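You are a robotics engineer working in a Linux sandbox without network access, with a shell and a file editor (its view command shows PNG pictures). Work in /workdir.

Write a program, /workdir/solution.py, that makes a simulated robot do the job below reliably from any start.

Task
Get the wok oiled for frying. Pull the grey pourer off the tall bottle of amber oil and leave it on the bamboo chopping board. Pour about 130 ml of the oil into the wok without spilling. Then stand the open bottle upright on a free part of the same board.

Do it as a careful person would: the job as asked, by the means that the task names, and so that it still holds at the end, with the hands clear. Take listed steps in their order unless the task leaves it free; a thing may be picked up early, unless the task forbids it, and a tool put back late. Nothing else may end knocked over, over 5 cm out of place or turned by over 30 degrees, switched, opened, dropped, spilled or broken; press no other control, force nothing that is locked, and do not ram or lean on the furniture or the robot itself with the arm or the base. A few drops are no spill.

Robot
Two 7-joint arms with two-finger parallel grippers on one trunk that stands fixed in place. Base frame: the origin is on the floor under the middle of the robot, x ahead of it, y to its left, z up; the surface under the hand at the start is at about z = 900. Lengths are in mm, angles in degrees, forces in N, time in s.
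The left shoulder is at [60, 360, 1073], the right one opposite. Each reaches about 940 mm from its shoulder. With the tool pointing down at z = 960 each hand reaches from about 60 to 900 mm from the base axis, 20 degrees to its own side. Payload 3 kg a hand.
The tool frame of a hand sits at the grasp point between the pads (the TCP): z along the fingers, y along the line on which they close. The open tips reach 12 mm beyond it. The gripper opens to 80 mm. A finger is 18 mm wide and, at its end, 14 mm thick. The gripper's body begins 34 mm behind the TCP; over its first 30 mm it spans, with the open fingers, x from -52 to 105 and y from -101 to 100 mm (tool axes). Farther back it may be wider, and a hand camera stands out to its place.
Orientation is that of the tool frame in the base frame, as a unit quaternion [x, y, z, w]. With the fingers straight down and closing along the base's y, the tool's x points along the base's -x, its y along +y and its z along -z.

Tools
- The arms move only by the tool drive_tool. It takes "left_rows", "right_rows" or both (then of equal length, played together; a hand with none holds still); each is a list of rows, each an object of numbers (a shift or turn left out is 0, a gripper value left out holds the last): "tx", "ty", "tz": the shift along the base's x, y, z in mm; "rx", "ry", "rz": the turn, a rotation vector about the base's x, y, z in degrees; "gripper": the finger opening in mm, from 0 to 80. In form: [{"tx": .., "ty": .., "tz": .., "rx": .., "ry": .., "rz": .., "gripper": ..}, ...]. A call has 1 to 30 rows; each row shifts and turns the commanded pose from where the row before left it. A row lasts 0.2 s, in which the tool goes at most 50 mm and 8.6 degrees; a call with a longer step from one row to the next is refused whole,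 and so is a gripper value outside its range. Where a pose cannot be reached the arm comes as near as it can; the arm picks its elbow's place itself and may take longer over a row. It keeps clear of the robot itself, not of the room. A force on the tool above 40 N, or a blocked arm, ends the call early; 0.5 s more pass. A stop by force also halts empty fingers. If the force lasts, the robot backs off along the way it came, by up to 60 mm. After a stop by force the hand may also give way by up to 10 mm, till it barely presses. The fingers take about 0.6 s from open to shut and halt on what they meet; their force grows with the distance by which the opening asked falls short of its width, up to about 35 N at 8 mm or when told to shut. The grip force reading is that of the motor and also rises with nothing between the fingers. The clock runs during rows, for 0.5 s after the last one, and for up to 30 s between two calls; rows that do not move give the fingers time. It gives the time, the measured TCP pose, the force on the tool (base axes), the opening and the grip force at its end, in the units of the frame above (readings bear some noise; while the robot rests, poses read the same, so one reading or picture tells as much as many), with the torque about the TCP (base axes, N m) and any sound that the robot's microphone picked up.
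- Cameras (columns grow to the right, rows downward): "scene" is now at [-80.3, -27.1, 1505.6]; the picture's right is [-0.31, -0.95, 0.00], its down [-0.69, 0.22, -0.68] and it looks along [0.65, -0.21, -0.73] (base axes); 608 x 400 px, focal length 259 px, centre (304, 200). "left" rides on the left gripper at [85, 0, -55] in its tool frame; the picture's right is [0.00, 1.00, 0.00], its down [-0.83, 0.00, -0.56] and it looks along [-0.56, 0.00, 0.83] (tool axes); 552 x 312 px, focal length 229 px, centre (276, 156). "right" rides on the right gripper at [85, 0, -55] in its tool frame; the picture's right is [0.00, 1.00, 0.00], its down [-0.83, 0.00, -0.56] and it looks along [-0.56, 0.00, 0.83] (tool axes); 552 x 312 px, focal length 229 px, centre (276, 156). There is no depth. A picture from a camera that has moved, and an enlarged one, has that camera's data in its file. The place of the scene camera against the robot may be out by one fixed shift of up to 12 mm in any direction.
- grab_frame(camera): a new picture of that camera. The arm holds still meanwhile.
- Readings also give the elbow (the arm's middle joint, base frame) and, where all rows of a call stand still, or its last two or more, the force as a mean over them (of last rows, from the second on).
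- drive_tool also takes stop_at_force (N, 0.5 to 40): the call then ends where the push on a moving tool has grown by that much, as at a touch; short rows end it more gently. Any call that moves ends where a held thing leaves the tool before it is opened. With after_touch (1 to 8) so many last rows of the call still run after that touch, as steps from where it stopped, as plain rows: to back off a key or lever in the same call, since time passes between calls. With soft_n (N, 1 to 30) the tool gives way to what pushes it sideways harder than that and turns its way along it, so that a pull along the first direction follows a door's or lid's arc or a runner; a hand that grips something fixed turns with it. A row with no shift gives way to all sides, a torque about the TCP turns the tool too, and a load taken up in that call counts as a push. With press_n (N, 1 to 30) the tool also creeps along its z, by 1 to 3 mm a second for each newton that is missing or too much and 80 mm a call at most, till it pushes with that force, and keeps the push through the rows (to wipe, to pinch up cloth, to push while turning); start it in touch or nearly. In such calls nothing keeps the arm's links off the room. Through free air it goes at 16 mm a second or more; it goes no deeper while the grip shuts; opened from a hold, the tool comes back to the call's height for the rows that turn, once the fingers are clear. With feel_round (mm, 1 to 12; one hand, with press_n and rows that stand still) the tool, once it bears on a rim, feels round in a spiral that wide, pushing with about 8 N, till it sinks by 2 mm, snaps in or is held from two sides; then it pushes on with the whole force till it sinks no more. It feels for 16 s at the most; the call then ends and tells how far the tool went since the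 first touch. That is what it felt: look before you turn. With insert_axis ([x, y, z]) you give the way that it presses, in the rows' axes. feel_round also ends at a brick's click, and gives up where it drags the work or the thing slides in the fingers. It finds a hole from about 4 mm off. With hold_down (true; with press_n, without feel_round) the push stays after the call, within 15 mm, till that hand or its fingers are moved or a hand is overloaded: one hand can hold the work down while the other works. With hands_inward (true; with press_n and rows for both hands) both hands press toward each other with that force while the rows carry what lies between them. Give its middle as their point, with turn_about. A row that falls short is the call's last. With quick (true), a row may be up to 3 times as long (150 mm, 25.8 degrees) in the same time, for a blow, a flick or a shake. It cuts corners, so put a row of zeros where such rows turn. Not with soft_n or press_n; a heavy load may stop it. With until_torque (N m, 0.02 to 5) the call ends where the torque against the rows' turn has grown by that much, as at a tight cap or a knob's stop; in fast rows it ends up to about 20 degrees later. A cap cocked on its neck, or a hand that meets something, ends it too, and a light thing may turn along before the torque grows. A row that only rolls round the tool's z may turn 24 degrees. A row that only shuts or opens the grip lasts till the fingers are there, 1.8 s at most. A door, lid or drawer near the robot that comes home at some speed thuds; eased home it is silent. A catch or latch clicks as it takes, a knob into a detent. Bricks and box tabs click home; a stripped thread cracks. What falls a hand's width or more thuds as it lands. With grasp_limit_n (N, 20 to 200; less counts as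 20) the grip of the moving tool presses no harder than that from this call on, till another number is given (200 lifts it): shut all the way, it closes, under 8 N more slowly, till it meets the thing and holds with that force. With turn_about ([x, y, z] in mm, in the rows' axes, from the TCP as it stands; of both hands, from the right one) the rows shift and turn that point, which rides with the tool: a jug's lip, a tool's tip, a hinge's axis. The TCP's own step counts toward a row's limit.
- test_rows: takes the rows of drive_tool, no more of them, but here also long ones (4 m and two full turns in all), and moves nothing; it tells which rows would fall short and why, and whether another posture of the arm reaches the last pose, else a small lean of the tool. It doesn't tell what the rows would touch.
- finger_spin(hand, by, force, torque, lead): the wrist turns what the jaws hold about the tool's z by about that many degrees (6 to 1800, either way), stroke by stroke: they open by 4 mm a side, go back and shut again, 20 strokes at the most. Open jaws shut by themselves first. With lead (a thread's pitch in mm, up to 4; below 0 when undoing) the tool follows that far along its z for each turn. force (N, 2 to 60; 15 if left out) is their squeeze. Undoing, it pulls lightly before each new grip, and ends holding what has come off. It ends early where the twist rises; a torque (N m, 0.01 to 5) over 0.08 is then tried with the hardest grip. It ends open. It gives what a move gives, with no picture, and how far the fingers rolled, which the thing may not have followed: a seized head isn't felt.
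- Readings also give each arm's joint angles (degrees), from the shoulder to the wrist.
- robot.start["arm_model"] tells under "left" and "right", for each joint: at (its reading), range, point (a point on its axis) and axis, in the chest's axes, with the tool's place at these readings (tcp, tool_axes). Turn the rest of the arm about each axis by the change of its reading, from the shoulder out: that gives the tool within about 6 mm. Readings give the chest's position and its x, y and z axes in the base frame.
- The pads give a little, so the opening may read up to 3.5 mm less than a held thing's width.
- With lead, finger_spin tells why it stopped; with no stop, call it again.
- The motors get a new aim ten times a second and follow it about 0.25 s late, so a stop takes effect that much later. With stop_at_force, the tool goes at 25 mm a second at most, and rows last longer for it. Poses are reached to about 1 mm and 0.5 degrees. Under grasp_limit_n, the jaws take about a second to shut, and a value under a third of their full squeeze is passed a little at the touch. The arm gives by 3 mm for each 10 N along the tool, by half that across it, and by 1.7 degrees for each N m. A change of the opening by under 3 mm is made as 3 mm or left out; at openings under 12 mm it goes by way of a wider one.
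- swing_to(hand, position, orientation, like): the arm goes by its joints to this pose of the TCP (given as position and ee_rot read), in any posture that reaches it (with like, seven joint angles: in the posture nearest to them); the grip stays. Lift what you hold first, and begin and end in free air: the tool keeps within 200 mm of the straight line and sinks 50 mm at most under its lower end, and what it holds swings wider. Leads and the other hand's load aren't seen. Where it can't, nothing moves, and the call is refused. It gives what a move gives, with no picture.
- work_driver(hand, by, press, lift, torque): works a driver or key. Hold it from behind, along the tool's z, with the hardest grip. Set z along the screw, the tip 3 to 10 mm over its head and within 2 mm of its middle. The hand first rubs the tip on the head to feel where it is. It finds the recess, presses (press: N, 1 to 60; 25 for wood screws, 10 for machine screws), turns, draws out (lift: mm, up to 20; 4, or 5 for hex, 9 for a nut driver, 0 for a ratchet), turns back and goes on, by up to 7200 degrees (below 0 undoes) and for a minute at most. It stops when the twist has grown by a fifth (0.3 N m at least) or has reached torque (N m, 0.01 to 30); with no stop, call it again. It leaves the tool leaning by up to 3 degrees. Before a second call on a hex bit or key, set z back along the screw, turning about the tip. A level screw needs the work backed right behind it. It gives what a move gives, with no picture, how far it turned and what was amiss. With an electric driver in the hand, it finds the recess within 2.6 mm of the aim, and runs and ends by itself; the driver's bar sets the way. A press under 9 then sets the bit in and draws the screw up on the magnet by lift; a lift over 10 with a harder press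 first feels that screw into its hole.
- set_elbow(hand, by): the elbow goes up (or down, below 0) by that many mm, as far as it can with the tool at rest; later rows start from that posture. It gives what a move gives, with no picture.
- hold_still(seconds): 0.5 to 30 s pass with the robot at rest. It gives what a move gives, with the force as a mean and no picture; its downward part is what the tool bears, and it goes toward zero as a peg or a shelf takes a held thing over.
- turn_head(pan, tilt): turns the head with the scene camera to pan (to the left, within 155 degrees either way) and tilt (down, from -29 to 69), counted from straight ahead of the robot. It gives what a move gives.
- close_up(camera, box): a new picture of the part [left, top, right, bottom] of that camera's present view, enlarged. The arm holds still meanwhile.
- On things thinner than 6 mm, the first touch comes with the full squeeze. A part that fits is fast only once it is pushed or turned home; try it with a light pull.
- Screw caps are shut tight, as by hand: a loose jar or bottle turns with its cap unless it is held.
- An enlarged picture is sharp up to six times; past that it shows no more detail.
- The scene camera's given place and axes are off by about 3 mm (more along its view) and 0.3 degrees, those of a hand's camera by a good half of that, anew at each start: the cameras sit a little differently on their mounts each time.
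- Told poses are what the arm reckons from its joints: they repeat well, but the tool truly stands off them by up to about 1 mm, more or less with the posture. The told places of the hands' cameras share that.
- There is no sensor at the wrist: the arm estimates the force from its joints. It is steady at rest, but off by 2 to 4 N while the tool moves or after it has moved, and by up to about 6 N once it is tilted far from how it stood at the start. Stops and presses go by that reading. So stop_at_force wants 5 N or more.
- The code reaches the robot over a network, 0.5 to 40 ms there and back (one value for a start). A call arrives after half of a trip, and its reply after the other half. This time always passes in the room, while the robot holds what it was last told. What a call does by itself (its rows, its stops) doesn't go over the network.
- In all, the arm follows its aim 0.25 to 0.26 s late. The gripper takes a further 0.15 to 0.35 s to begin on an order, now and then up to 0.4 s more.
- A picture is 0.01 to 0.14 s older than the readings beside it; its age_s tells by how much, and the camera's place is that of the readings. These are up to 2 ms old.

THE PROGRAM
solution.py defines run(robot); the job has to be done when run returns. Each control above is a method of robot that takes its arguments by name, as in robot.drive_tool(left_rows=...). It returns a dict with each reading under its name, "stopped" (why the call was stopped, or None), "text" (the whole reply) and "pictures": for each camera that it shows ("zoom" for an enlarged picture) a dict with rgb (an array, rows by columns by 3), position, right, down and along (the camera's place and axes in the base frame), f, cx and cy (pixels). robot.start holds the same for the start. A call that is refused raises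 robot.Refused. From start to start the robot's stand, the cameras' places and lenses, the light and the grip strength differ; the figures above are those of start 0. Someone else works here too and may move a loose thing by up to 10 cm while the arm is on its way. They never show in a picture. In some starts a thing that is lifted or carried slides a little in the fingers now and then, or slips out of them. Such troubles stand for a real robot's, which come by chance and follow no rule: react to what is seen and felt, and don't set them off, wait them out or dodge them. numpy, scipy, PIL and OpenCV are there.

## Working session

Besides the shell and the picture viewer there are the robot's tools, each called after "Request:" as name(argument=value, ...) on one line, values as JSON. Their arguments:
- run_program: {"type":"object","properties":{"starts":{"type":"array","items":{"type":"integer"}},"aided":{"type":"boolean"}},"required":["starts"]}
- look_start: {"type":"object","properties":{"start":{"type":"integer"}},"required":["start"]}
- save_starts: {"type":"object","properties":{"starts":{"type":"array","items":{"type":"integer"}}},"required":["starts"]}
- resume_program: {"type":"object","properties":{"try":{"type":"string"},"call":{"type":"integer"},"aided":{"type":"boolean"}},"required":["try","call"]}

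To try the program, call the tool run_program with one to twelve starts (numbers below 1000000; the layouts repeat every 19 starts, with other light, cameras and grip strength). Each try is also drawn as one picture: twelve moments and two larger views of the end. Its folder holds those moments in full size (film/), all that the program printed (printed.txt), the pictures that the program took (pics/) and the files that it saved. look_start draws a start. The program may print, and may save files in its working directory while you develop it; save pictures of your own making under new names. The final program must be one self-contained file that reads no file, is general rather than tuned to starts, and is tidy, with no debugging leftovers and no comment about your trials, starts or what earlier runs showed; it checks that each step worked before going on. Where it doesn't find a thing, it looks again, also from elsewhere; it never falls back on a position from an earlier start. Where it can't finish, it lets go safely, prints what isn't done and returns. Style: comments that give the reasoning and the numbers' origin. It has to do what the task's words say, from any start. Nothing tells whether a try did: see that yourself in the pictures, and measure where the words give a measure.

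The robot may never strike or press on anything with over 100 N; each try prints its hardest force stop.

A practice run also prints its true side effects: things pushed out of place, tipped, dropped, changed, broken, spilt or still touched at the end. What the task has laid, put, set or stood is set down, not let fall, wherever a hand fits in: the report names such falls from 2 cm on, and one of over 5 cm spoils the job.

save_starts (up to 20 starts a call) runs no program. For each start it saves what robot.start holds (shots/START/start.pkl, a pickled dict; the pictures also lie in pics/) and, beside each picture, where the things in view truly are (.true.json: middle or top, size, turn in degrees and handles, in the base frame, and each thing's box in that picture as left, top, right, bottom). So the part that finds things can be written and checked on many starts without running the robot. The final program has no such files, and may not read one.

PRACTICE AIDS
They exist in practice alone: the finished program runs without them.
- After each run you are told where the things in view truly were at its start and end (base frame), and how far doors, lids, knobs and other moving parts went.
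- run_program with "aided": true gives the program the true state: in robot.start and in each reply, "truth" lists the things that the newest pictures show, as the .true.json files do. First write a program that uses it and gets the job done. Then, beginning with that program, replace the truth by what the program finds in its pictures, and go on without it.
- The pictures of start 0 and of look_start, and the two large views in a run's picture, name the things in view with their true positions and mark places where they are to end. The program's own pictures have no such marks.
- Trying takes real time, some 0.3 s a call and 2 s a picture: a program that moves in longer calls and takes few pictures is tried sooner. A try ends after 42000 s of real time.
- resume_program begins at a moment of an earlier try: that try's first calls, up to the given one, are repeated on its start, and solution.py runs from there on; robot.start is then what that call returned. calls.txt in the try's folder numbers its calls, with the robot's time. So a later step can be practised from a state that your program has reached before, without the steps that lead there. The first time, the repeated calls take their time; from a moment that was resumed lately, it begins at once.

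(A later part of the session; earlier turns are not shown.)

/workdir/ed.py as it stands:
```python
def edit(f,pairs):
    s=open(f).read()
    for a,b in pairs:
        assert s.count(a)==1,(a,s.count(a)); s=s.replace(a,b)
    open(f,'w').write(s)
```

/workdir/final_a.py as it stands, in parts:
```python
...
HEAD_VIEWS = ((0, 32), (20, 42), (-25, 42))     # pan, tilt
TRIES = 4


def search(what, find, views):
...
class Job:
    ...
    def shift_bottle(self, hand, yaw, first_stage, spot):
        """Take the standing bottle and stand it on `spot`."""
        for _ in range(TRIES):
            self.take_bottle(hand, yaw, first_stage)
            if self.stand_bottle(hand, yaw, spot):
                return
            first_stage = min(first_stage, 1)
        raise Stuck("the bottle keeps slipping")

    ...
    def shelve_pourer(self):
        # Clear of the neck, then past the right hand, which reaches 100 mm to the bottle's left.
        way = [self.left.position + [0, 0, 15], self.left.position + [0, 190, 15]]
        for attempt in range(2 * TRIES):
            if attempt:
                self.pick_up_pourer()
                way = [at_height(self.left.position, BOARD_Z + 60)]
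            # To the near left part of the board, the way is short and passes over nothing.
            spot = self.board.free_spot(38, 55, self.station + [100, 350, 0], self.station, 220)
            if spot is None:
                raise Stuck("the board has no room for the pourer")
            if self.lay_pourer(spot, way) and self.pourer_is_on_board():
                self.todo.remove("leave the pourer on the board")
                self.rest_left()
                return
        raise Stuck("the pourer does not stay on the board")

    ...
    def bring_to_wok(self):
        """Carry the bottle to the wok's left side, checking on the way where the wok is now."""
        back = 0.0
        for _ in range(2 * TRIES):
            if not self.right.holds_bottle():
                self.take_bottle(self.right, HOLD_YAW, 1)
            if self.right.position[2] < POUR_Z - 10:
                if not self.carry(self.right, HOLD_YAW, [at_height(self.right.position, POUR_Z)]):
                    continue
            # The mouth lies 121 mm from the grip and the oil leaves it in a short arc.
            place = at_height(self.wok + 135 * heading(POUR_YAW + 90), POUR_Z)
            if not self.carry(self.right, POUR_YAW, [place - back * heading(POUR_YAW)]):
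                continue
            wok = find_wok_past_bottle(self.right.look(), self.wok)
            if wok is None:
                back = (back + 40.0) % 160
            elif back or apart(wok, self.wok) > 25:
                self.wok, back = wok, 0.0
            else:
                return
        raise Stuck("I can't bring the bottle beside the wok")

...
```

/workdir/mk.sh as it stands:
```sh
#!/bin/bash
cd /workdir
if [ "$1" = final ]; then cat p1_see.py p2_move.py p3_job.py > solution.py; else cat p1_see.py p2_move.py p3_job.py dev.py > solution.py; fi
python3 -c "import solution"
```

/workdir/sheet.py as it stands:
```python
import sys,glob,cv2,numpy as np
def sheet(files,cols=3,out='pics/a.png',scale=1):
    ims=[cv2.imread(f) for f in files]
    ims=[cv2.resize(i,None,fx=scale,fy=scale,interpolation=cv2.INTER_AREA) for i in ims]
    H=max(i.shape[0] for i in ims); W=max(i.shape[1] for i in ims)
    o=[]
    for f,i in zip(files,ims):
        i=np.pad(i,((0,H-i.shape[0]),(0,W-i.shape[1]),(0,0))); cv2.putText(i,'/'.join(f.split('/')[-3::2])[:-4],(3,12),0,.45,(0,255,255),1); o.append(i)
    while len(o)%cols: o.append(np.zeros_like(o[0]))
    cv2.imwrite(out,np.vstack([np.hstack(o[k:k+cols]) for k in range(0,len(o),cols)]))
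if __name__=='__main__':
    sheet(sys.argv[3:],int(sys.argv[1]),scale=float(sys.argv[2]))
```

Request:
run_program(starts=[40,41,42,43,44,45,46,47,48,49,50,51])

```text
start 40: the program ran to its end; ended at 161 s after 113 calls; force stops 0; side effects: none; picture: runs/029_start40/film.png
truly, at the start (base frame, mm): oil bottle middle [840.0, 50.0, 1013.0], turned -90.0 degrees; wok middle [490.0, -321.0, 1016.0], turned -148.0 degrees; bamboo chopping board middle [780.0, 360.0, 909.0], turned -90.0 degrees; dial middle [660.0, -15.0, 948.0], turned to 0.0 degrees (shut 0.0, open 355.0); pourer lid middle [840.0, 45.0, 1156.0], turned to -0.0 degrees (shut 0.0, open 75.0)
truly, at the end (base frame, mm): oil bottle middle [685.0, 201.0, 1031.0], turned -87.0 degrees; wok middle [490.0, -321.0, 1016.0], turned -148.0 degrees; bamboo chopping board middle [780.0, 360.0, 909.0], turned -90.0 degrees; pourer lid middle [772.0, 537.0, 947.0], turned to -0.0 degrees (shut 0.0, open 75.0); carrot slice middle [699.0, 488.0, 925.0], turned 104.0 degrees; dip dish middle [660.0, 75.0, 920.0], turned -90.0 degrees; carrot slice middle [699.0, 489.0, 920.0], turned 102.0 degrees; carrot slice middle [737.0, 473.0, 926.0], turned 3.0 degrees; oil pourer middle [771.0, 542.0, 931.0], turned -84.0 degrees; dial middle [660.0, -15.0, 948.0], turned to 0.0 degrees (shut 0.0, open 355.0); green bean middle [703.0, 630.0, 919.0], turned -174.0 degrees; green bean middle [700.0, 637.0, 919.0], turned -176.0 degrees; green bean middle [680.0, 668.0, 930.0], turned -139.0 degrees; green bean middle [701.0, 643.0, 919.0], turned -168.0 degrees; green bean middle [711.0, 654.0, 924.0], turned -159.0 degrees; carrot stick middle [740.0, 395.0, 930.0], turned -29.0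 degrees
truly, parts that move: dial turns from 0 (shut) to 355 (open) degrees: 0 at the start, 0 to 0 on the way, 0 at the end; pourer lid turns from 0 (shut) to 75 (open) degrees: -0 at the start, -0 to -0 on the way, -0 at the end
About 133 ml of oil are in the wok.

start 41: the program ran to its end; ended at 147 s after 103 calls; force stops 0; side effects: none; picture: runs/029_start41/film.png
truly, at the start (base frame, mm): oil bottle middle [790.0, 0.0, 1013.0], turned -90.0 degrees; wok middle [440.0, -371.0, 1016.0], turned -148.0 degrees; bamboo chopping board middle [730.0, 310.0, 909.0], turned -90.0 degrees; pourer lid middle [790.0, -5.0, 1156.0], turned to -0.0 degrees (shut 0.0, open 75.0); oil pourer middle [790.0, 0.0, 1140.0], turned -90.0 degrees; dial middle [610.0, -65.0, 948.0], turned to 0.0 degrees (shut 0.0, open 355.0); kitchen timer middle [610.0, -65.0, 917.0], turned -90.0 degrees
truly, at the end (base frame, mm): oil bottle middle [628.0, 156.0, 1031.0], turned -88.0 degrees; wok middle [440.0, -371.0, 1016.0], turned -148.0 degrees; bamboo chopping board middle [730.0, 310.0, 909.0], turned -90.0 degrees; pourer lid middle [714.0, 485.0, 947.0], turned to -0.0 degrees (shut 0.0, open 75.0); carrot slice middle [649.0, 438.0, 925.0], turned 104.0 degrees; dip dish middle [610.0, 25.0, 920.0], turned -90.0 degrees; carrot slice middle [649.0, 439.0, 920.0], turned 102.0 degrees; carrot slice middle [687.0, 423.0, 926.0], turned 3.0 degrees; oil pourer middle [713.0, 490.0, 931.0], turned -89.0 degrees; green bean middle [653.0, 580.0, 919.0], turned -174.0 degrees; green bean middle [650.0, 587.0, 919.0], turned -176.0 degrees; dial middle [610.0, -65.0, 948.0], turned to 0.0 degrees (shut 0.0, open 355.0); green bean middle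 [630.0, 618.0, 930.0], turned -139.0 degrees; green bean middle [650.0, 593.0, 919.0], turned -168.0 degrees; green bean middle [660.0, 604.0, 924.0], turned -159.0 degrees; green bean middle [623.0, 599.0, 920.0], turned 18.0 degrees
truly, parts that move: pourer lid turns from 0 (shut) to 75 (open) degrees: -0 at the start, -0 to -0 on the way, -0 at the end; dial turns from 0 (shut) to 355 (open) degrees: 0 at the start, 0 to 0 on the way, 0 at the end
About 132 ml of oil are in the wok.

start 42: the program ran to its end; ended at 161 s after 113 calls; force stops 0; side effects: none; picture: runs/029_start42/film.png
truly, at the start (base frame, mm): oil bottle middle [840.0, -50.0, 1013.0], turned -90.0 degrees; wok middle [490.0, -421.0, 1016.0], turned -148.0 degrees; bamboo chopping board middle [780.0, 260.0, 909.0], turned -90.0 degrees; pourer lid middle [840.0, -55.0, 1156.0], turned to -0.0 degrees (shut 0.0, open 75.0); carrot stick middle [708.0, 223.0, 929.0], turned 20.0 degrees; carrot stick middle [727.0, 242.0, 931.0], turned 22.0 degrees; carrot stick middle [724.0, 271.0, 931.0], turned -12.0 degrees; carrot stick middle [731.0, 234.0, 932.0], turned 26.0 degrees; carrot stick middle [728.0, 278.0, 931.0], turned -13.0 degrees; carrot stick middle [712.0, 237.0, 924.0], turned -5.0 degrees; carrot stick middle [717.0, 256.0, 924.0], turned -15.0 degrees; oil pourer middle [840.0, -50.0, 1140.0], turned -90.0 degrees; carrot stick middle [734.0, 287.0, 931.0], turned -19.0 degrees; carrot stick middle [722.0, 248.0, 925.0], turned -11.0 degrees; carrot stick middle [723.0, 242.0, 926.0], turned -10.0 degrees; carrot stick middle [725.0, 270.0, 926.0], turned -12.0 degrees
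truly, at the end (base frame, mm): oil bottle middle [684.0, 102.0, 1031.0], turned -87.0 degrees; wok middle [490.0, -421.0, 1016.0], turned -148.0 degrees; bamboo chopping board middle [780.0, 260.0, 909.0], turned -90.0 degrees; pourer lid middle [775.0, 433.0, 947.0], turned to -0.0 degrees (shut 0.0, open 75.0); carrot slice middle [699.0, 388.0, 925.0], turned 104.0 degrees; dip dish middle [660.0, -25.0, 920.0], turned -90.0 degrees; carrot slice middle [699.0, 389.0, 920.0], turned 102.0 degrees; carrot slice middle [737.0, 373.0, 926.0], turned 3.0 degrees; oil pourer middle [774.0, 439.0, 931.0], turned -82.0 degrees; dial middle [660.0, -115.0, 948.0], turned to 0.0 degrees (shut 0.0, open 355.0); green bean middle [703.0, 530.0, 919.0], turned -174.0 degrees; green bean middle [700.0, 537.0, 919.0], turned -176.0 degrees; green bean middle [680.0, 568.0, 930.0], turned -139.0 degrees; green bean middle [701.0, 543.0, 919.0], turned -168.0 degrees; green bean middle [711.0, 554.0, 924.0], turned -159.0 degrees; carrot stick middle [740.0, 295.0, 930.0], turned -29.0 degrees
truly, parts that move: pourer lid turns from 0 (shut) to 75 (open) degrees: -0 at the start, -0 to -0 on the way, -0 at the end; dial turns from 0 (shut) to 355 (open) degrees: 0 at the start, 0 to 0 on the way, 0 at the end
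About 135 ml of oil are in the wok.

start 43: the program ran to its end; ended at 196 s after 139 calls; force stops 0; side effects: none; picture: runs/029_start43/film.png
truly, at the start (base frame, mm): oil bottle middle [790.0, 50.0, 1013.0], turned -90.0 degrees; wok middle [440.0, -321.0, 1016.0], turned -148.0 degrees; bamboo chopping board middle [730.0, 360.0, 909.0], turned -90.0 degrees; pourer lid middle [790.0, 45.0, 1156.0], turned to -0.0 degrees (shut 0.0, open 75.0); oil pourer middle [790.0, 50.0, 1140.0], turned -90.0 degrees; dial middle [610.0, -15.0, 948.0], turned to 0.0 degrees (shut 0.0, open 355.0); kitchen timer middle [610.0, -15.0, 917.0], turned -90.0 degrees; carrot stick middle [658.0, 323.0, 929.0], turned 20.0 degrees; carrot stick middle [680.0, 334.0, 932.0], turned 26.0 degrees; carrot stick middle [677.0, 342.0, 931.0], turned 22.0 degrees; carrot stick middle [674.0, 324.0, 925.0], turned -4.0 degrees; carrot stick middle [662.0, 337.0, 924.0], turned -5.0 degrees; carrot stick middle [674.0, 330.0, 925.0], turned -6.0 degrees; carrot stick middle [670.0, 313.0, 920.0], turned 2.0 degrees; carrot stick middle [673.0, 342.0, 926.0], turned -10.0 degrees; carrot stick middle [672.0, 319.0, 920.0], turned -2.0 degrees
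truly, at the end (base frame, mm): oil bottle middle [632.0, 197.0, 1031.0], turned -87.0 degrees; wok middle [440.0, -321.0, 1016.0], turned -148.0 degrees; bamboo chopping board middle [730.0, 360.0, 909.0], turned -90.0 degrees; pourer lid middle [723.0, 531.0, 947.0], turned to -0.0 degrees (shut 0.0, open 75.0); carrot slice middle [649.0, 488.0, 925.0], turned 104.0 degrees; dip dish middle [610.0, 75.0, 920.0], turned -90.0 degrees; carrot slice middle [649.0, 489.0, 920.0], turned 102.0 degrees; carrot slice middle [687.0, 473.0, 926.0], turned 3.0 degrees; oil pourer middle [723.0, 537.0, 931.0], turned -85.0 degrees; dial middle [610.0, -15.0, 948.0], turned to 0.0 degrees (shut 0.0, open 355.0); green bean middle [653.0, 630.0, 919.0], turned -174.0 degrees; green bean middle [650.0, 637.0, 919.0], turned -176.0 degrees; carrot stick middle [690.0, 395.0, 930.0], turned -29.0 degrees; green bean middle [630.0, 668.0, 930.0], turned -139.0 degrees; green bean middle [650.0, 643.0, 919.0], turned -168.0 degrees; green bean middle [660.0, 654.0, 924.0], turned -159.0 degrees
truly, parts that move: pourer lid turns from 0 (shut) to 75 (open) degrees: -0 at the start, -0 to -0 on the way, -0 at the end; dial turns from 0 (shut) to 355 (open) degrees: 0 at the start, 0 to 0 on the way, 0 at the end
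About 133 ml of oil are in the wok.

start 44: the program ran to its end; ended at 149 s after 103 calls; force stops 0; side effects: none; picture: runs/029_start44/film.png
truly, at the start (base frame, mm): oil bottle middle [840.0, 50.0, 1013.0], turned -90.0 degrees; wok middle [490.0, -321.0, 1016.0], turned -148.0 degrees; bamboo chopping board middle [780.0, 360.0, 909.0], turned -90.0 degrees; carrot stick middle [708.0, 323.0, 929.0], turned 20.0 degrees; carrot stick middle [712.0, 337.0, 924.0], turned -5.0 degrees; carrot stick middle [727.0, 342.0, 931.0], turned 22.0 degrees; carrot stick middle [730.0, 334.0, 932.0], turned 26.0 degrees; carrot stick middle [717.0, 356.0, 924.0], turned -15.0 degrees; carrot stick middle [724.0, 371.0, 931.0], turned -12.0 degrees; carrot stick middle [728.0, 378.0, 931.0], turned -13.0 degrees; carrot stick middle [722.0, 348.0, 925.0], turned -11.0 degrees; carrot stick middle [723.0, 342.0, 926.0], turned -10.0 degrees; carrot stick middle [724.0, 324.0, 925.0], turned -4.0 degrees; carrot stick middle [725.0, 370.0, 926.0], turned -12.0 degrees; carrot stick middle [734.0, 387.0, 931.0], turned -19.0 degrees; carrot stick middle [720.0, 313.0, 920.0], turned 2.0 degrees
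truly, at the end (base frame, mm): oil bottle middle [684.0, 201.0, 1031.0], turned -88.0 degrees; wok middle [490.0, -321.0, 1016.0], turned -148.0 degrees; bamboo chopping board middle [780.0, 360.0, 909.0], turned -90.0 degrees; pourer lid middle [778.0, 536.0, 947.0], turned to -0.0 degrees (shut 0.0, open 75.0); carrot slice middle [699.0, 488.0, 925.0], turned 104.0 degrees; dip dish middle [660.0, 75.0, 920.0], turned -90.0 degrees; carrot slice middle [699.0, 489.0, 920.0], turned 102.0 degrees; carrot slice middle [737.0, 473.0, 926.0], turned 3.0 degrees; oil pourer middle [777.0, 542.0, 931.0], turned -88.0 degrees; dial middle [660.0, -15.0, 948.0], turned to 0.0 degrees (shut 0.0, open 355.0); green bean middle [703.0, 630.0, 919.0], turned -174.0 degrees; green bean middle [700.0, 637.0, 919.0], turned -176.0 degrees; carrot stick middle [740.0, 395.0, 930.0], turned -29.0 degrees; green bean middle [700.0, 643.0, 919.0], turned -168.0 degrees; green bean middle [680.0, 668.0, 930.0], turned -139.0 degrees; green bean middle [710.0, 654.0, 924.0], turned -159.0 degrees
truly, parts that move: pourer lid turns from 0 (shut) to 75 (open) degrees: -0 at the start, -0 to -0 on the way, -0 at the end; dial turns from 0 (shut) to 355 (open) degrees: 0 at the start, 0 to 0 on the way, 0 at the end
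About 137 ml of oil are in the wok.

start 45: the program ran to its end; ended at 147 s after 103 calls; force stops 0; side effects: none; picture: runs/029_start45/film.png
truly, at the start (base frame, mm): oil bottle middle [790.0, 0.0, 1013.0], turned -90.0 degrees; wok middle [440.0, -371.0, 1016.0], turned -148.0 degrees; bamboo chopping board middle [730.0, 310.0, 909.0], turned -90.0 degrees; pourer lid middle [790.0, -5.0, 1156.0], turned to -0.0 degrees (shut 0.0, open 75.0); oil pourer middle [790.0, 0.0, 1140.0], turned -90.0 degrees
truly, at the end (base frame, mm): oil bottle middle [634.0, 154.0, 1031.0], turned -88.0 degrees; wok middle [440.0, -371.0, 1016.0], turned -148.0 degrees; bamboo chopping board middle [730.0, 310.0, 909.0], turned -90.0 degrees; pourer lid middle [726.0, 483.0, 947.0], turned to -0.0 degrees (shut 0.0, open 75.0); carrot slice middle [649.0, 438.0, 925.0], turned 104.0 degrees; dip dish middle [610.0, 25.0, 920.0], turned -90.0 degrees; carrot slice middle [649.0, 439.0, 920.0], turned 102.0 degrees; carrot slice middle [687.0, 423.0, 926.0], turned 3.0 degrees; oil pourer middle [726.0, 488.0, 931.0], turned -89.0 degrees; dial middle [610.0, -65.0, 948.0], turned to 0.0 degrees (shut 0.0, open 355.0); green bean middle [653.0, 580.0, 919.0], turned -174.0 degrees; green bean middle [650.0, 587.0, 919.0], turned -176.0 degrees; green bean middle [630.0, 618.0, 930.0], turned -139.0 degrees; green bean middle [650.0, 593.0, 919.0], turned -168.0 degrees; green bean middle [660.0, 604.0, 924.0], turned -159.0 degrees; green bean middle [623.0, 599.0, 920.0], turned 18.0 degrees
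truly, parts that move: pourer lid turns from 0 (shut) to 75 (open) degrees: -0 at the start, -0 to -0 on the way, -0 at the end; dial turns from 0 (shut) to 355 (open) degrees: 0 at the start, 0 to 0 on the way, 0 at the end
About 128 ml of oil are in the wok.

start 46: the program ran to its end; ended at 152 s after 103 calls; force stops 0; side effects: none; picture: runs/029_start46/film.png
truly, at the start (base frame, mm): oil bottle middle [840.0, -50.0, 1013.0], turned -90.0 degrees; wok middle [490.0, -421.0, 1016.0], turned -148.0 degrees; bamboo chopping board middle [780.0, 260.0, 909.0], turned -90.0 degrees; dial middle [660.0, -115.0, 948.0], turned to 0.0 degrees (shut 0.0, open 355.0); pourer lid middle [840.0, -55.0, 1156.0], turned to -0.0 degrees (shut 0.0, open 75.0); kitchen timer middle [660.0, -115.0, 917.0], turned -90.0 degrees; oil pourer middle [840.0, -50.0, 1140.0], turned -90.0 degrees
truly, at the end (base frame, mm): oil bottle middle [681.0, 100.0, 1031.0], turned -89.0 degrees; wok middle [490.0, -421.0, 1016.0], turned -148.0 degrees; bamboo chopping board middle [780.0, 260.0, 909.0], turned -90.0 degrees; pourer lid middle [761.0, 437.0, 947.0], turned to -0.0 degrees (shut 0.0, open 75.0); carrot slice middle [699.0, 388.0, 925.0], turned 104.0 degrees; dip dish middle [660.0, -25.0, 920.0], turned -90.0 degrees; carrot slice middle [699.0, 389.0, 920.0], turned 102.0 degrees; carrot slice middle [737.0, 373.0, 926.0], turned 3.0 degrees; oil pourer middle [761.0, 442.0, 931.0], turned -89.0 degrees; dial middle [660.0, -115.0, 948.0], turned to 0.0 degrees (shut 0.0, open 355.0); green bean middle [703.0, 530.0, 919.0], turned -174.0 degrees; green bean middle [700.0, 537.0, 919.0], turned -176.0 degrees; green bean middle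 [701.0, 543.0, 919.0], turned -168.0 degrees; green bean middle [680.0, 568.0, 930.0], turned -139.0 degrees; green bean middle [711.0, 554.0, 924.0], turned -159.0 degrees; carrot stick middle [740.0, 295.0, 930.0], turned -29.0 degrees
truly, parts that move: dial turns from 0 (shut) to 355 (open) degrees: 0 at the start, 0 to 0 on the way, 0 at the end; pourer lid turns from 0 (shut) to 75 (open) degrees: -0 at the start, -0 to -0 on the way, -0 at the end
About 133 ml of oil are in the wok.

start 47: the program ran to its end; ended at 151 s after 103 calls; force stops 0; side effects: none; picture: runs/029_start47/film.png
truly, at the start (base frame, mm): oil bottle middle [790.0, 50.0, 1013.0], turned -90.0 degrees; wok middle [440.0, -321.0, 1016.0], turned -148.0 degrees; bamboo chopping board middle [730.0, 360.0, 909.0], turned -90.0 degrees; pourer lid middle [790.0, 45.0, 1156.0], turned to -0.0 degrees (shut 0.0, open 75.0); oil pourer middle [790.0, 50.0, 1140.0], turned -90.0 degrees; carrot stick middle [658.0, 323.0, 929.0], turned 20.0 degrees; carrot stick middle [680.0, 334.0, 932.0], turned 26.0 degrees; carrot stick middle [677.0, 342.0, 931.0], turned 22.0 degrees; carrot stick middle [674.0, 324.0, 925.0], turned -4.0 degrees; carrot stick middle [662.0, 337.0, 924.0], turned -5.0 degrees; carrot stick middle [674.0, 330.0, 925.0], turned -6.0 degrees; carrot stick middle [670.0, 313.0, 920.0], turned 2.0 degrees; carrot stick middle [672.0, 319.0, 920.0], turned -2.0 degrees; carrot stick middle [673.0, 342.0, 926.0], turned -10.0 degrees; carrot stick middle [672.0, 348.0, 925.0], turned -11.0 degrees; carrot stick middle [696.0, 303.0, 920.0], turned 23.0 degrees
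truly, at the end (base frame, mm): oil bottle middle [630.0, 204.0, 1031.0], turned -87.0 degrees; wok middle [440.0, -321.0, 1016.0], turned -148.0 degrees; bamboo chopping board middle [730.0, 360.0, 909.0], turned -90.0 degrees; pourer lid middle [723.0, 536.0, 947.0], turned to -0.0 degrees (shut 0.0, open 75.0); carrot slice middle [649.0, 488.0, 925.0], turned 104.0 degrees; dip dish middle [610.0, 75.0, 920.0], turned -90.0 degrees; carrot slice middle [649.0, 489.0, 920.0], turned 102.0 degrees; carrot slice middle [687.0, 473.0, 926.0], turned 3.0 degrees; oil pourer middle [723.0, 541.0, 931.0], turned -90.0 degrees; dial middle [610.0, -15.0, 948.0], turned to 0.0 degrees (shut 0.0, open 355.0); green bean middle [653.0, 630.0, 919.0], turned -174.0 degrees; green bean middle [650.0, 637.0, 919.0], turned -176.0 degrees; green bean middle [630.0, 668.0, 930.0], turned -139.0 degrees; green bean middle [650.0, 643.0, 919.0], turned -168.0 degrees; green bean middle [660.0, 654.0, 924.0], turned -159.0 degrees; green bean middle [673.0, 625.0, 914.0], turned -176.0 degrees
truly, parts that move: pourer lid turns from 0 (shut) to 75 (open) degrees: -0 at the start, -0 to -0 on the way, -0 at the end; dial turns from 0 (shut) to 355 (open) degrees: 0 at the start, 0 to 0 on the way, 0 at the end
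About 131 ml of oil are in the wok.

start 48: the program ran to its end; ended at 161 s after 113 calls; force stops 0; side effects: none; picture: runs/029_start48/film.png
truly, at the start (base frame, mm): oil bottle middle [840.0, 50.0, 1013.0], turned -90.0 degrees; wok middle [490.0, -321.0, 1016.0], turned -148.0 degrees; bamboo chopping board middle [780.0, 360.0, 909.0], turned -90.0 degrees; pourer lid middle [840.0, 45.0, 1156.0], turned to -0.0 degrees (shut 0.0, open 75.0); oil pourer middle [840.0, 50.0, 1140.0], turned -90.0 degrees; carrot stick middle [708.0, 323.0, 929.0], turned 20.0 degrees; carrot stick middle [712.0, 337.0, 924.0], turned -5.0 degrees; carrot stick middle [730.0, 334.0, 932.0], turned 26.0 degrees; carrot stick middle [727.0, 342.0, 931.0], turned 22.0 degrees; carrot stick middle [724.0, 324.0, 925.0], turned -4.0 degrees; carrot stick middle [724.0, 330.0, 925.0], turned -6.0 degrees; carrot stick middle [720.0, 313.0, 920.0], turned 2.0 degrees; carrot stick middle [717.0, 356.0, 924.0], turned -15.0 degrees; carrot stick middle [722.0, 348.0, 925.0], turned -11.0 degrees; carrot stick middle [723.0, 342.0, 926.0], turned -10.0 degrees; carrot stick middle [724.0, 371.0, 931.0], turned -12.0 degrees
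truly, at the end (base frame, mm): oil bottle middle [680.0, 196.0, 1031.0], turned -88.0 degrees; wok middle [490.0, -321.0, 1016.0], turned -148.0 degrees; bamboo chopping board middle [780.0, 360.0, 909.0], turned -90.0 degrees; pourer lid middle [774.0, 528.0, 947.0], turned to -0.0 degrees (shut 0.0, open 75.0); carrot slice middle [699.0, 488.0, 925.0], turned 104.0 degrees; dip dish middle [660.0, 75.0, 920.0], turned -90.0 degrees; carrot slice middle [699.0, 489.0, 920.0], turned 102.0 degrees; carrot slice middle [737.0, 473.0, 926.0], turned 3.0 degrees; oil pourer middle [774.0, 533.0, 931.0], turned -89.0 degrees; dial middle [660.0, -15.0, 948.0], turned to 0.0 degrees (shut 0.0, open 355.0); green bean middle [703.0, 630.0, 919.0], turned -174.0 degrees; green bean middle [700.0, 637.0, 919.0], turned -176.0 degrees; carrot stick middle [740.0, 395.0, 930.0], turned -29.0 degrees; green bean middle [700.0, 643.0, 919.0], turned -168.0 degrees; green bean middle [680.0, 668.0, 930.0], turned -139.0 degrees; green bean middle [710.0, 654.0, 924.0], turned -159.0 degrees
truly, parts that move: pourer lid turns from 0 (shut) to 75 (open) degrees: -0 at the start, -0 to -0 on the way, -0 at the end; dial turns from 0 (shut) to 355 (open) degrees: 0 at the start, 0 to 0 on the way, 0 at the end
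About 133 ml of oil are in the wok.

start 49: the program ran to its end; ended at 150 s after 103 calls; force stops 0; side effects: none; picture: runs/029_start49/film.png
truly, at the start (base frame, mm): oil bottle middle [790.0, 0.0, 1013.0], turned -90.0 degrees; wok middle [440.0, -371.0, 1016.0], turned -148.0 degrees; bamboo chopping board middle [730.0, 310.0, 909.0], turned -90.0 degrees; pourer lid middle [790.0, -5.0, 1156.0], turned to -0.0 degrees (shut 0.0, open 75.0); oil pourer middle [790.0, 0.0, 1140.0], turned -90.0 degrees; bottle cap middle [830.0, -85.0, 1053.0], turned -100.0 degrees; carrot stick middle [658.0, 273.0, 929.0], turned 20.0 degrees; carrot stick middle [680.0, 284.0, 932.0], turned 26.0 degrees; carrot stick middle [677.0, 292.0, 931.0], turned 22.0 degrees; carrot stick middle [662.0, 287.0, 924.0], turned -5.0 degrees; dial middle [610.0, -65.0, 948.0], turned to 0.0 degrees (shut 0.0, open 355.0); carrot stick middle [674.0, 274.0, 925.0], turned -4.0 degrees; carrot stick middle [674.0, 280.0, 925.0], turned -6.0 degrees; carrot stick middle [673.0, 292.0, 926.0], turned -10.0 degrees; carrot stick middle [670.0, 263.0, 920.0], turned 2.0 degrees; carrot stick middle [672.0, 298.0, 925.0], turned -11.0 degrees
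truly, at the end (base frame, mm): oil bottle middle [630.0, 155.0, 1031.0], turned -90.0 degrees; wok middle [440.0, -371.0, 1016.0], turned -148.0 degrees; bamboo chopping board middle [730.0, 310.0, 909.0], turned -90.0 degrees; pourer lid middle [730.0, 481.0, 947.0], turned to -0.0 degrees (shut 0.0, open 75.0); carrot slice middle [649.0, 438.0, 925.0], turned 104.0 degrees; dip dish middle [610.0, 25.0, 920.0], turned -90.0 degrees; carrot slice middle [649.0, 439.0, 920.0], turned 102.0 degrees; carrot slice middle [687.0, 423.0, 926.0], turned 3.0 degrees; oil pourer middle [730.0, 486.0, 931.0], turned -89.0 degrees; green bean middle [653.0, 580.0, 919.0], turned -174.0 degrees; green bean middle [650.0, 587.0, 919.0], turned -176.0 degrees; dial middle [610.0, -65.0, 948.0], turned to 0.0 degrees (shut 0.0, open 355.0); green bean middle [630.0, 618.0, 930.0], turned -139.0 degrees; green bean middle [650.0, 593.0, 919.0], turned -168.0 degrees; green bean middle [660.0, 604.0, 924.0], turned -159.0 degrees; green bean middle [623.0, 599.0, 920.0], turned 18.0 degrees
truly, parts that move: pourer lid turns from 0 (shut) to 75 (open) degrees: -0 at the start, -0 to -0 on the way, -0 at the end; dial turns from 0 (shut) to 355 (open) degrees: 0 at the start, 0 to 0 on the way, 0 at the end
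About 133 ml of oil are in the wok.

start 50: the program ran to its end; ended at 149 s after 103 calls; force stops 0; side effects: none; picture: runs/029_start50/film.png
truly, at the start (base frame, mm): oil bottle middle [790.0, 50.0, 1013.0], turned -90.0 degrees; wok middle [440.0, -321.0, 1016.0], turned -148.0 degrees; bamboo chopping board middle [730.0, 360.0, 909.0], turned -90.0 degrees; oil pourer middle [790.0, 50.0, 1140.0], turned -90.0 degrees; carrot stick middle [658.0, 323.0, 929.0], turned 20.0 degrees; dial middle [610.0, -15.0, 948.0], turned to 0.0 degrees (shut 0.0, open 355.0); carrot stick middle [680.0, 334.0, 932.0], turned 26.0 degrees; dip dish middle [610.0, 75.0, 920.0], turned -90.0 degrees; carrot stick middle [677.0, 342.0, 931.0], turned 22.0 degrees; carrot stick middle [662.0, 337.0, 924.0], turned -5.0 degrees; carrot stick middle [674.0, 324.0, 925.0], turned -4.0 degrees; carrot stick middle [670.0, 313.0, 920.0], turned 2.0 degrees; carrot stick middle [674.0, 330.0, 925.0], turned -6.0 degrees; carrot stick middle [672.0, 319.0, 920.0], turned -2.0 degrees; carrot stick middle [673.0, 342.0, 926.0], turned -10.0 degrees; carrot stick middle [672.0, 348.0, 925.0], turned -11.0 degrees
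truly, at the end (base frame, mm): oil bottle middle [632.0, 198.0, 1031.0], turned -90.0 degrees; wok middle [440.0, -321.0, 1016.0], turned -148.0 degrees; bamboo chopping board middle [730.0, 360.0, 909.0], turned -90.0 degrees; pourer lid middle [720.0, 530.0, 947.0], turned to -0.0 degrees (shut 0.0, open 75.0); carrot slice middle [649.0, 488.0, 925.0], turned 104.0 degrees; dip dish middle [610.0, 75.0, 920.0], turned -90.0 degrees; carrot slice middle [649.0, 489.0, 920.0], turned 102.0 degrees; carrot slice middle [687.0, 473.0, 926.0], turned 3.0 degrees; oil pourer middle [720.0, 535.0, 931.0], turned -90.0 degrees; dial middle [610.0, -15.0, 948.0], turned to 0.0 degrees (shut 0.0, open 355.0); green bean middle [653.0, 630.0, 919.0], turned -174.0 degrees; green bean middle [650.0, 637.0, 919.0], turned -176.0 degrees; carrot stick middle [690.0, 395.0, 930.0], turned -29.0 degrees; green bean middle [650.0, 643.0, 919.0], turned -168.0 degrees; green bean middle [630.0, 668.0, 930.0], turned -139.0 degrees; green bean middle [660.0, 654.0, 924.0], turned -159.0 degrees
truly, parts that move: dial turns from 0 (shut) to 355 (open) degrees: 0 at the start, 0 to 0 on the way, 0 at the end; pourer lid turns from 0 (shut) to 75 (open) degrees: -0 at the start, -0 to -0 on the way, -0 at the end
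About 129 ml of oil are in the wok.

start 51: the program ran to its end; ended at 146 s after 103 calls; force stops 0; side effects: none; picture: runs/029_start51/film.png
truly, at the start (base frame, mm): oil bottle middle [840.0, 50.0, 1013.0], turned -90.0 degrees; wok middle [490.0, -321.0, 1016.0], turned -148.0 degrees; bamboo chopping board middle [780.0, 360.0, 909.0], turned -90.0 degrees; pourer lid middle [840.0, 45.0, 1156.0], turned to -0.0 degrees (shut 0.0, open 75.0); oil pourer middle [840.0, 50.0, 1140.0], turned -90.0 degrees; carrot stick middle [708.0, 323.0, 929.0], turned 20.0 degrees; carrot stick middle [730.0, 334.0, 932.0], turned 26.0 degrees; carrot stick middle [712.0, 337.0, 924.0], turned -5.0 degrees; carrot stick middle [724.0, 324.0, 925.0], turned -4.0 degrees; carrot stick middle [720.0, 313.0, 920.0], turned 2.0 degrees; carrot stick middle [727.0, 342.0, 931.0], turned 22.0 degrees; carrot stick middle [724.0, 330.0, 925.0], turned -6.0 degrees; carrot stick middle [722.0, 319.0, 920.0], turned -2.0 degrees; carrot stick middle [723.0, 342.0, 926.0], turned -10.0 degrees; carrot stick middle [722.0, 348.0, 925.0], turned -11.0 degrees; dip dish middle [660.0, 75.0, 920.0], turned -90.0 degrees
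truly, at the end (base frame, mm): oil bottle middle [679.0, 202.0, 1031.0], turned -88.0 degrees; wok middle [490.0, -321.0, 1016.0], turned -148.0 degrees; bamboo chopping board middle [780.0, 360.0, 909.0], turned -90.0 degrees; pourer lid middle [774.0, 537.0, 947.0], turned to -0.0 degrees (shut 0.0, open 75.0); carrot slice middle [699.0, 488.0, 925.0], turned 104.0 degrees; dip dish middle [660.0, 75.0, 920.0], turned -90.0 degrees; carrot slice middle [699.0, 489.0, 920.0], turned 102.0 degrees; carrot slice middle [737.0, 473.0, 926.0], turned 3.0 degrees; oil pourer middle [774.0, 542.0, 931.0], turned -88.0 degrees; dial middle [660.0, -15.0, 948.0], turned to 0.0 degrees (shut 0.0, open 355.0); green bean middle [703.0, 630.0, 919.0], turned -174.0 degrees; green bean middle [700.0, 637.0, 919.0], turned -176.0 degrees; carrot stick middle [740.0, 395.0, 930.0], turned -29.0 degrees; green bean middle [680.0, 668.0, 930.0], turned -139.0 degrees; green bean middle [700.0, 643.0, 919.0], turned -168.0 degrees; green bean middle [710.0, 654.0, 924.0], turned -159.0 degrees
truly, parts that move: pourer lid turns from 0 (shut) to 75 (open) degrees: -0 at the start, -0 to -0 on the way, -0 at the end; dial turns from 0 (shut) to 355 (open) degrees: 0 at the start, 0 to 0 on the way, 0 at the end
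About 132 ml of oil are in the wok.
```

```bash
cd /workdir && cmp solution.py final_a.py && echo same; for s in 40 41 42 43 48; do echo "== $s"; ls runs/029_start$s/pics/*.png | sed 's/.*\///; s/.png//' | tr '\n' ' '; echo; done; head -30 runs/029_start40/calls.txt | tr '\n' ';'; ls runs/029_start43/film; python3 sheet.py 6 0.58 $(ls runs/029_start43/pics/*_left.png runs/029_start43/pics/*_right.png | sort | sed -n 3,40p)
```

```text
same
== 40
000_left 000_right 000_scene 007_scene 010_left 013_left 015_left 033_right 035_right 037_left 038_zoom 041_left 042_zoom 044_left 046_right 050_right 070_left 075_right 100_right 102_right 105_left 106_zoom 108_left 109_zoom 111_left 113_right 122_right 125_right 135_right 
== 41
000_left 000_right 000_scene 007_scene 010_left 013_left 015_left 033_right 035_right 037_left 038_zoom 041_left 042_zoom 044_left 046_right 050_right 070_left 075_right 100_right 102_right 105_left 106_zoom 108_left 109_zoom 111_left 113_right 124_right 
== 42
000_left 000_right 000_scene 007_scene 010_left 013_left 015_left 033_right 035_right 037_left 038_zoom 041_left 042_zoom 044_left 046_right 050_right 070_left 078_right 081_right 087_right 112_right 114_right 116_left 117_zoom 119_left 120_zoom 122_left 125_right 135_right 
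== 43
000_left 000_right 000_scene 007_scene 010_left 013_left 015_left 025_left 027_left 030_left 040_left 042_left 044_left 054_left 056_left 059_left 077_right 079_right 081_left 082_zoom 085_left 086_zoom 088_left 090_right 094_right 114_left 119_right 142_right 145_right 147_left 148_zoom 150_left 151_zoom 153_left 155_right 166_right 
== 48
000_left 000_right 000_scene 007_scene 010_left 013_left 015_left 033_right 035_right 037_left 038_zoom 041_left 042_zoom 044_left 046_right 050_right 070_left 078_right 081_right 087_right 112_right 114_right 116_left 117_zoom 119_left 120_zoom 123_left 125_right 135_right 
1 1.1 s drive_tool;2 2.7 s drive_tool;3 3.6 s drive_tool;4 5.3 s drive_tool;5 6.6 s turn_head;6 6.6 s grab_frame;7 10.2 s swing_to;8 10.9 s drive_tool;9 10.9 s grab_frame;10 12.6 s drive_tool;11 12.6 s grab_frame;12 14.4 s drive_tool;13 14.4 s grab_frame;14 16.0 s drive_tool;15 17.6 s drive_tool;16 18.9 s drive_tool;17 22.6 s drive_tool;18 23.8 s drive_tool;19 26.6 s drive_tool;20 28.1 s drive_tool;21 29.4 s drive_tool;22 30.6 s drive_tool;23 32.7 s drive_tool;24 37.1 s swing_to;25 40.3 s swing_to;26 41.4 s drive_tool;27 41.5 s grab_frame;28 43.1 s drive_tool;29 43.1 s grab_frame;30 44.9 s drive_tool;00_0s.png
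01_13s.png
02_23s.png
03_42s.png
04_60s.png
05_79s.png
06_93s.png
07_111s.png
08_131s.png
09_156s.png
10_175s.png
11_196s.png
```

View /workdir/pics/a.png

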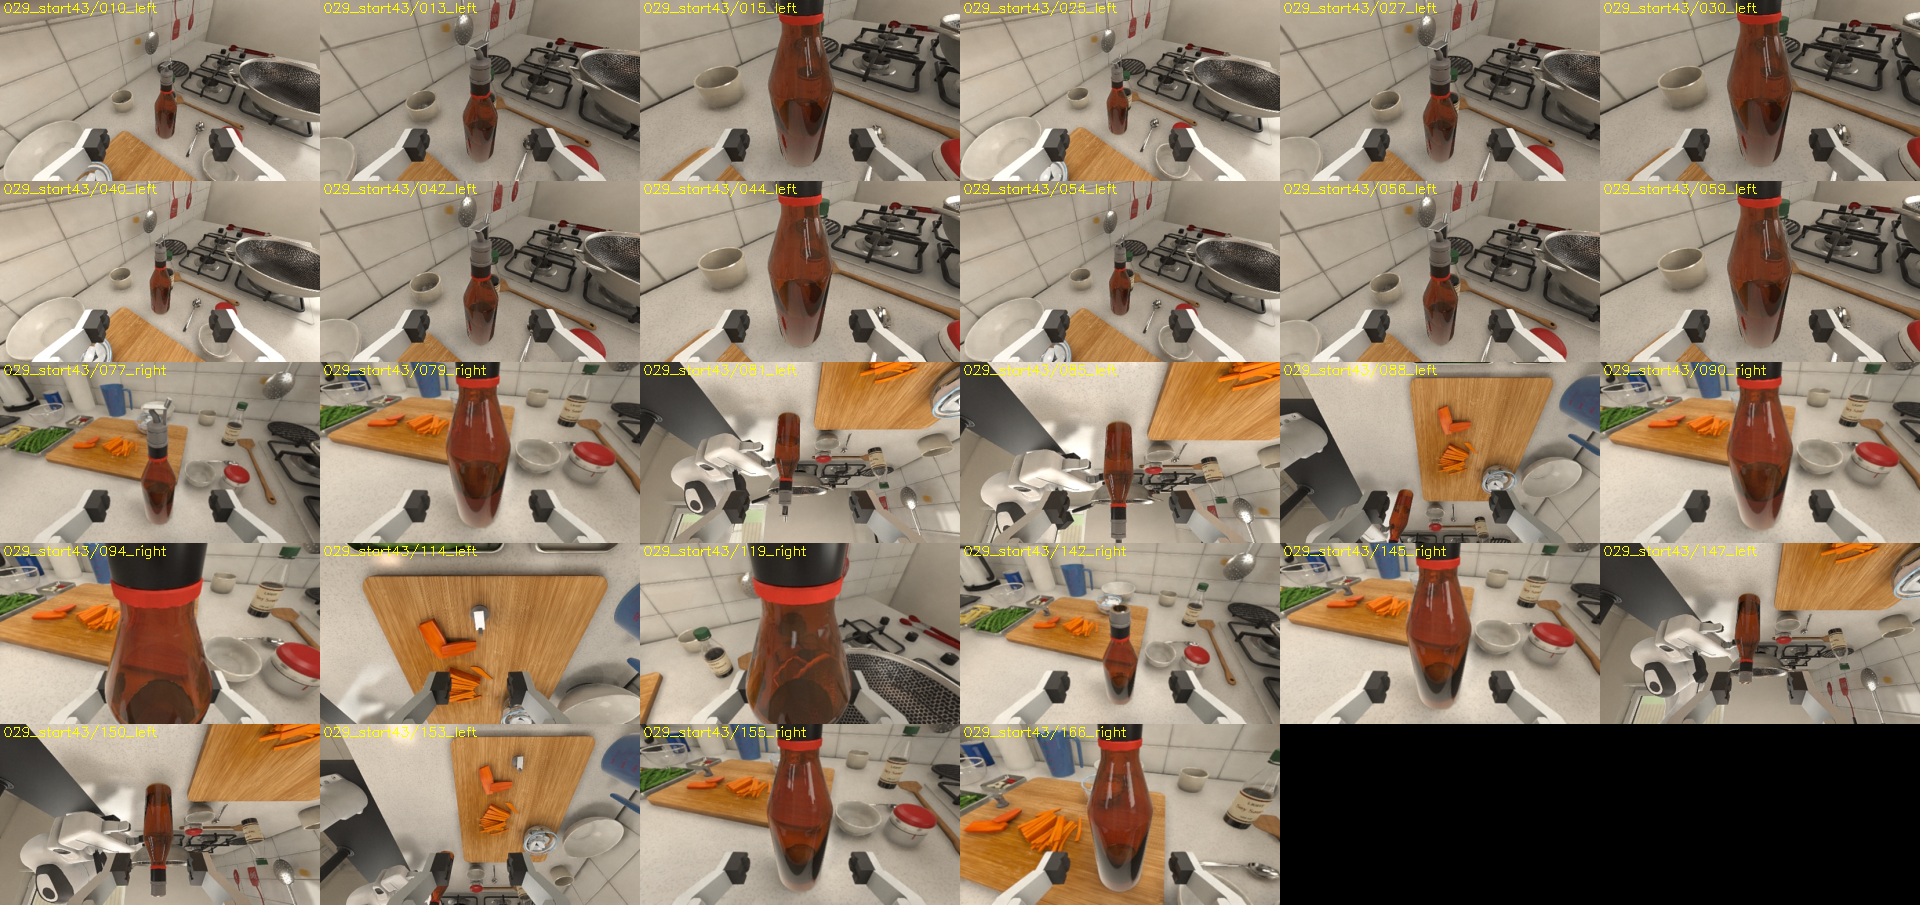

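```bash
cd /workdir && python3 - <<'E'
from ed import edit
edit('p3_job.py',[("TRIES = 4\n","TRIES = 4\nCARRIES = 8     # a slip is a matter of chance, so carrying is worth more tries than other steps\n"),
('''stand it on `spot`."""
        for _ in range(TRIES):''','''stand it on `spot`."""
        for _ in range(CARRIES):'''),
("for attempt in range(2 * TRIES):","for attempt in range(CARRIES):"),
("for _ in range(2 * TRIES):","for _ in range(CARRIES + TRIES):")])
E
./mk.sh final; diff final_a.py solution.py; cp solution.py final_b.py
```

```text
642a643
> CARRIES = 8     # a slip is a matter of chance, so carrying is worth more tries than other steps
809c810
<         for _ in range(TRIES):
---
>         for _ in range(CARRIES):
946c947
<         for attempt in range(2 * TRIES):
---
>         for attempt in range(CARRIES):
965c966
<         for _ in range(2 * TRIES):
---
>         for _ in range(CARRIES + TRIES):
```

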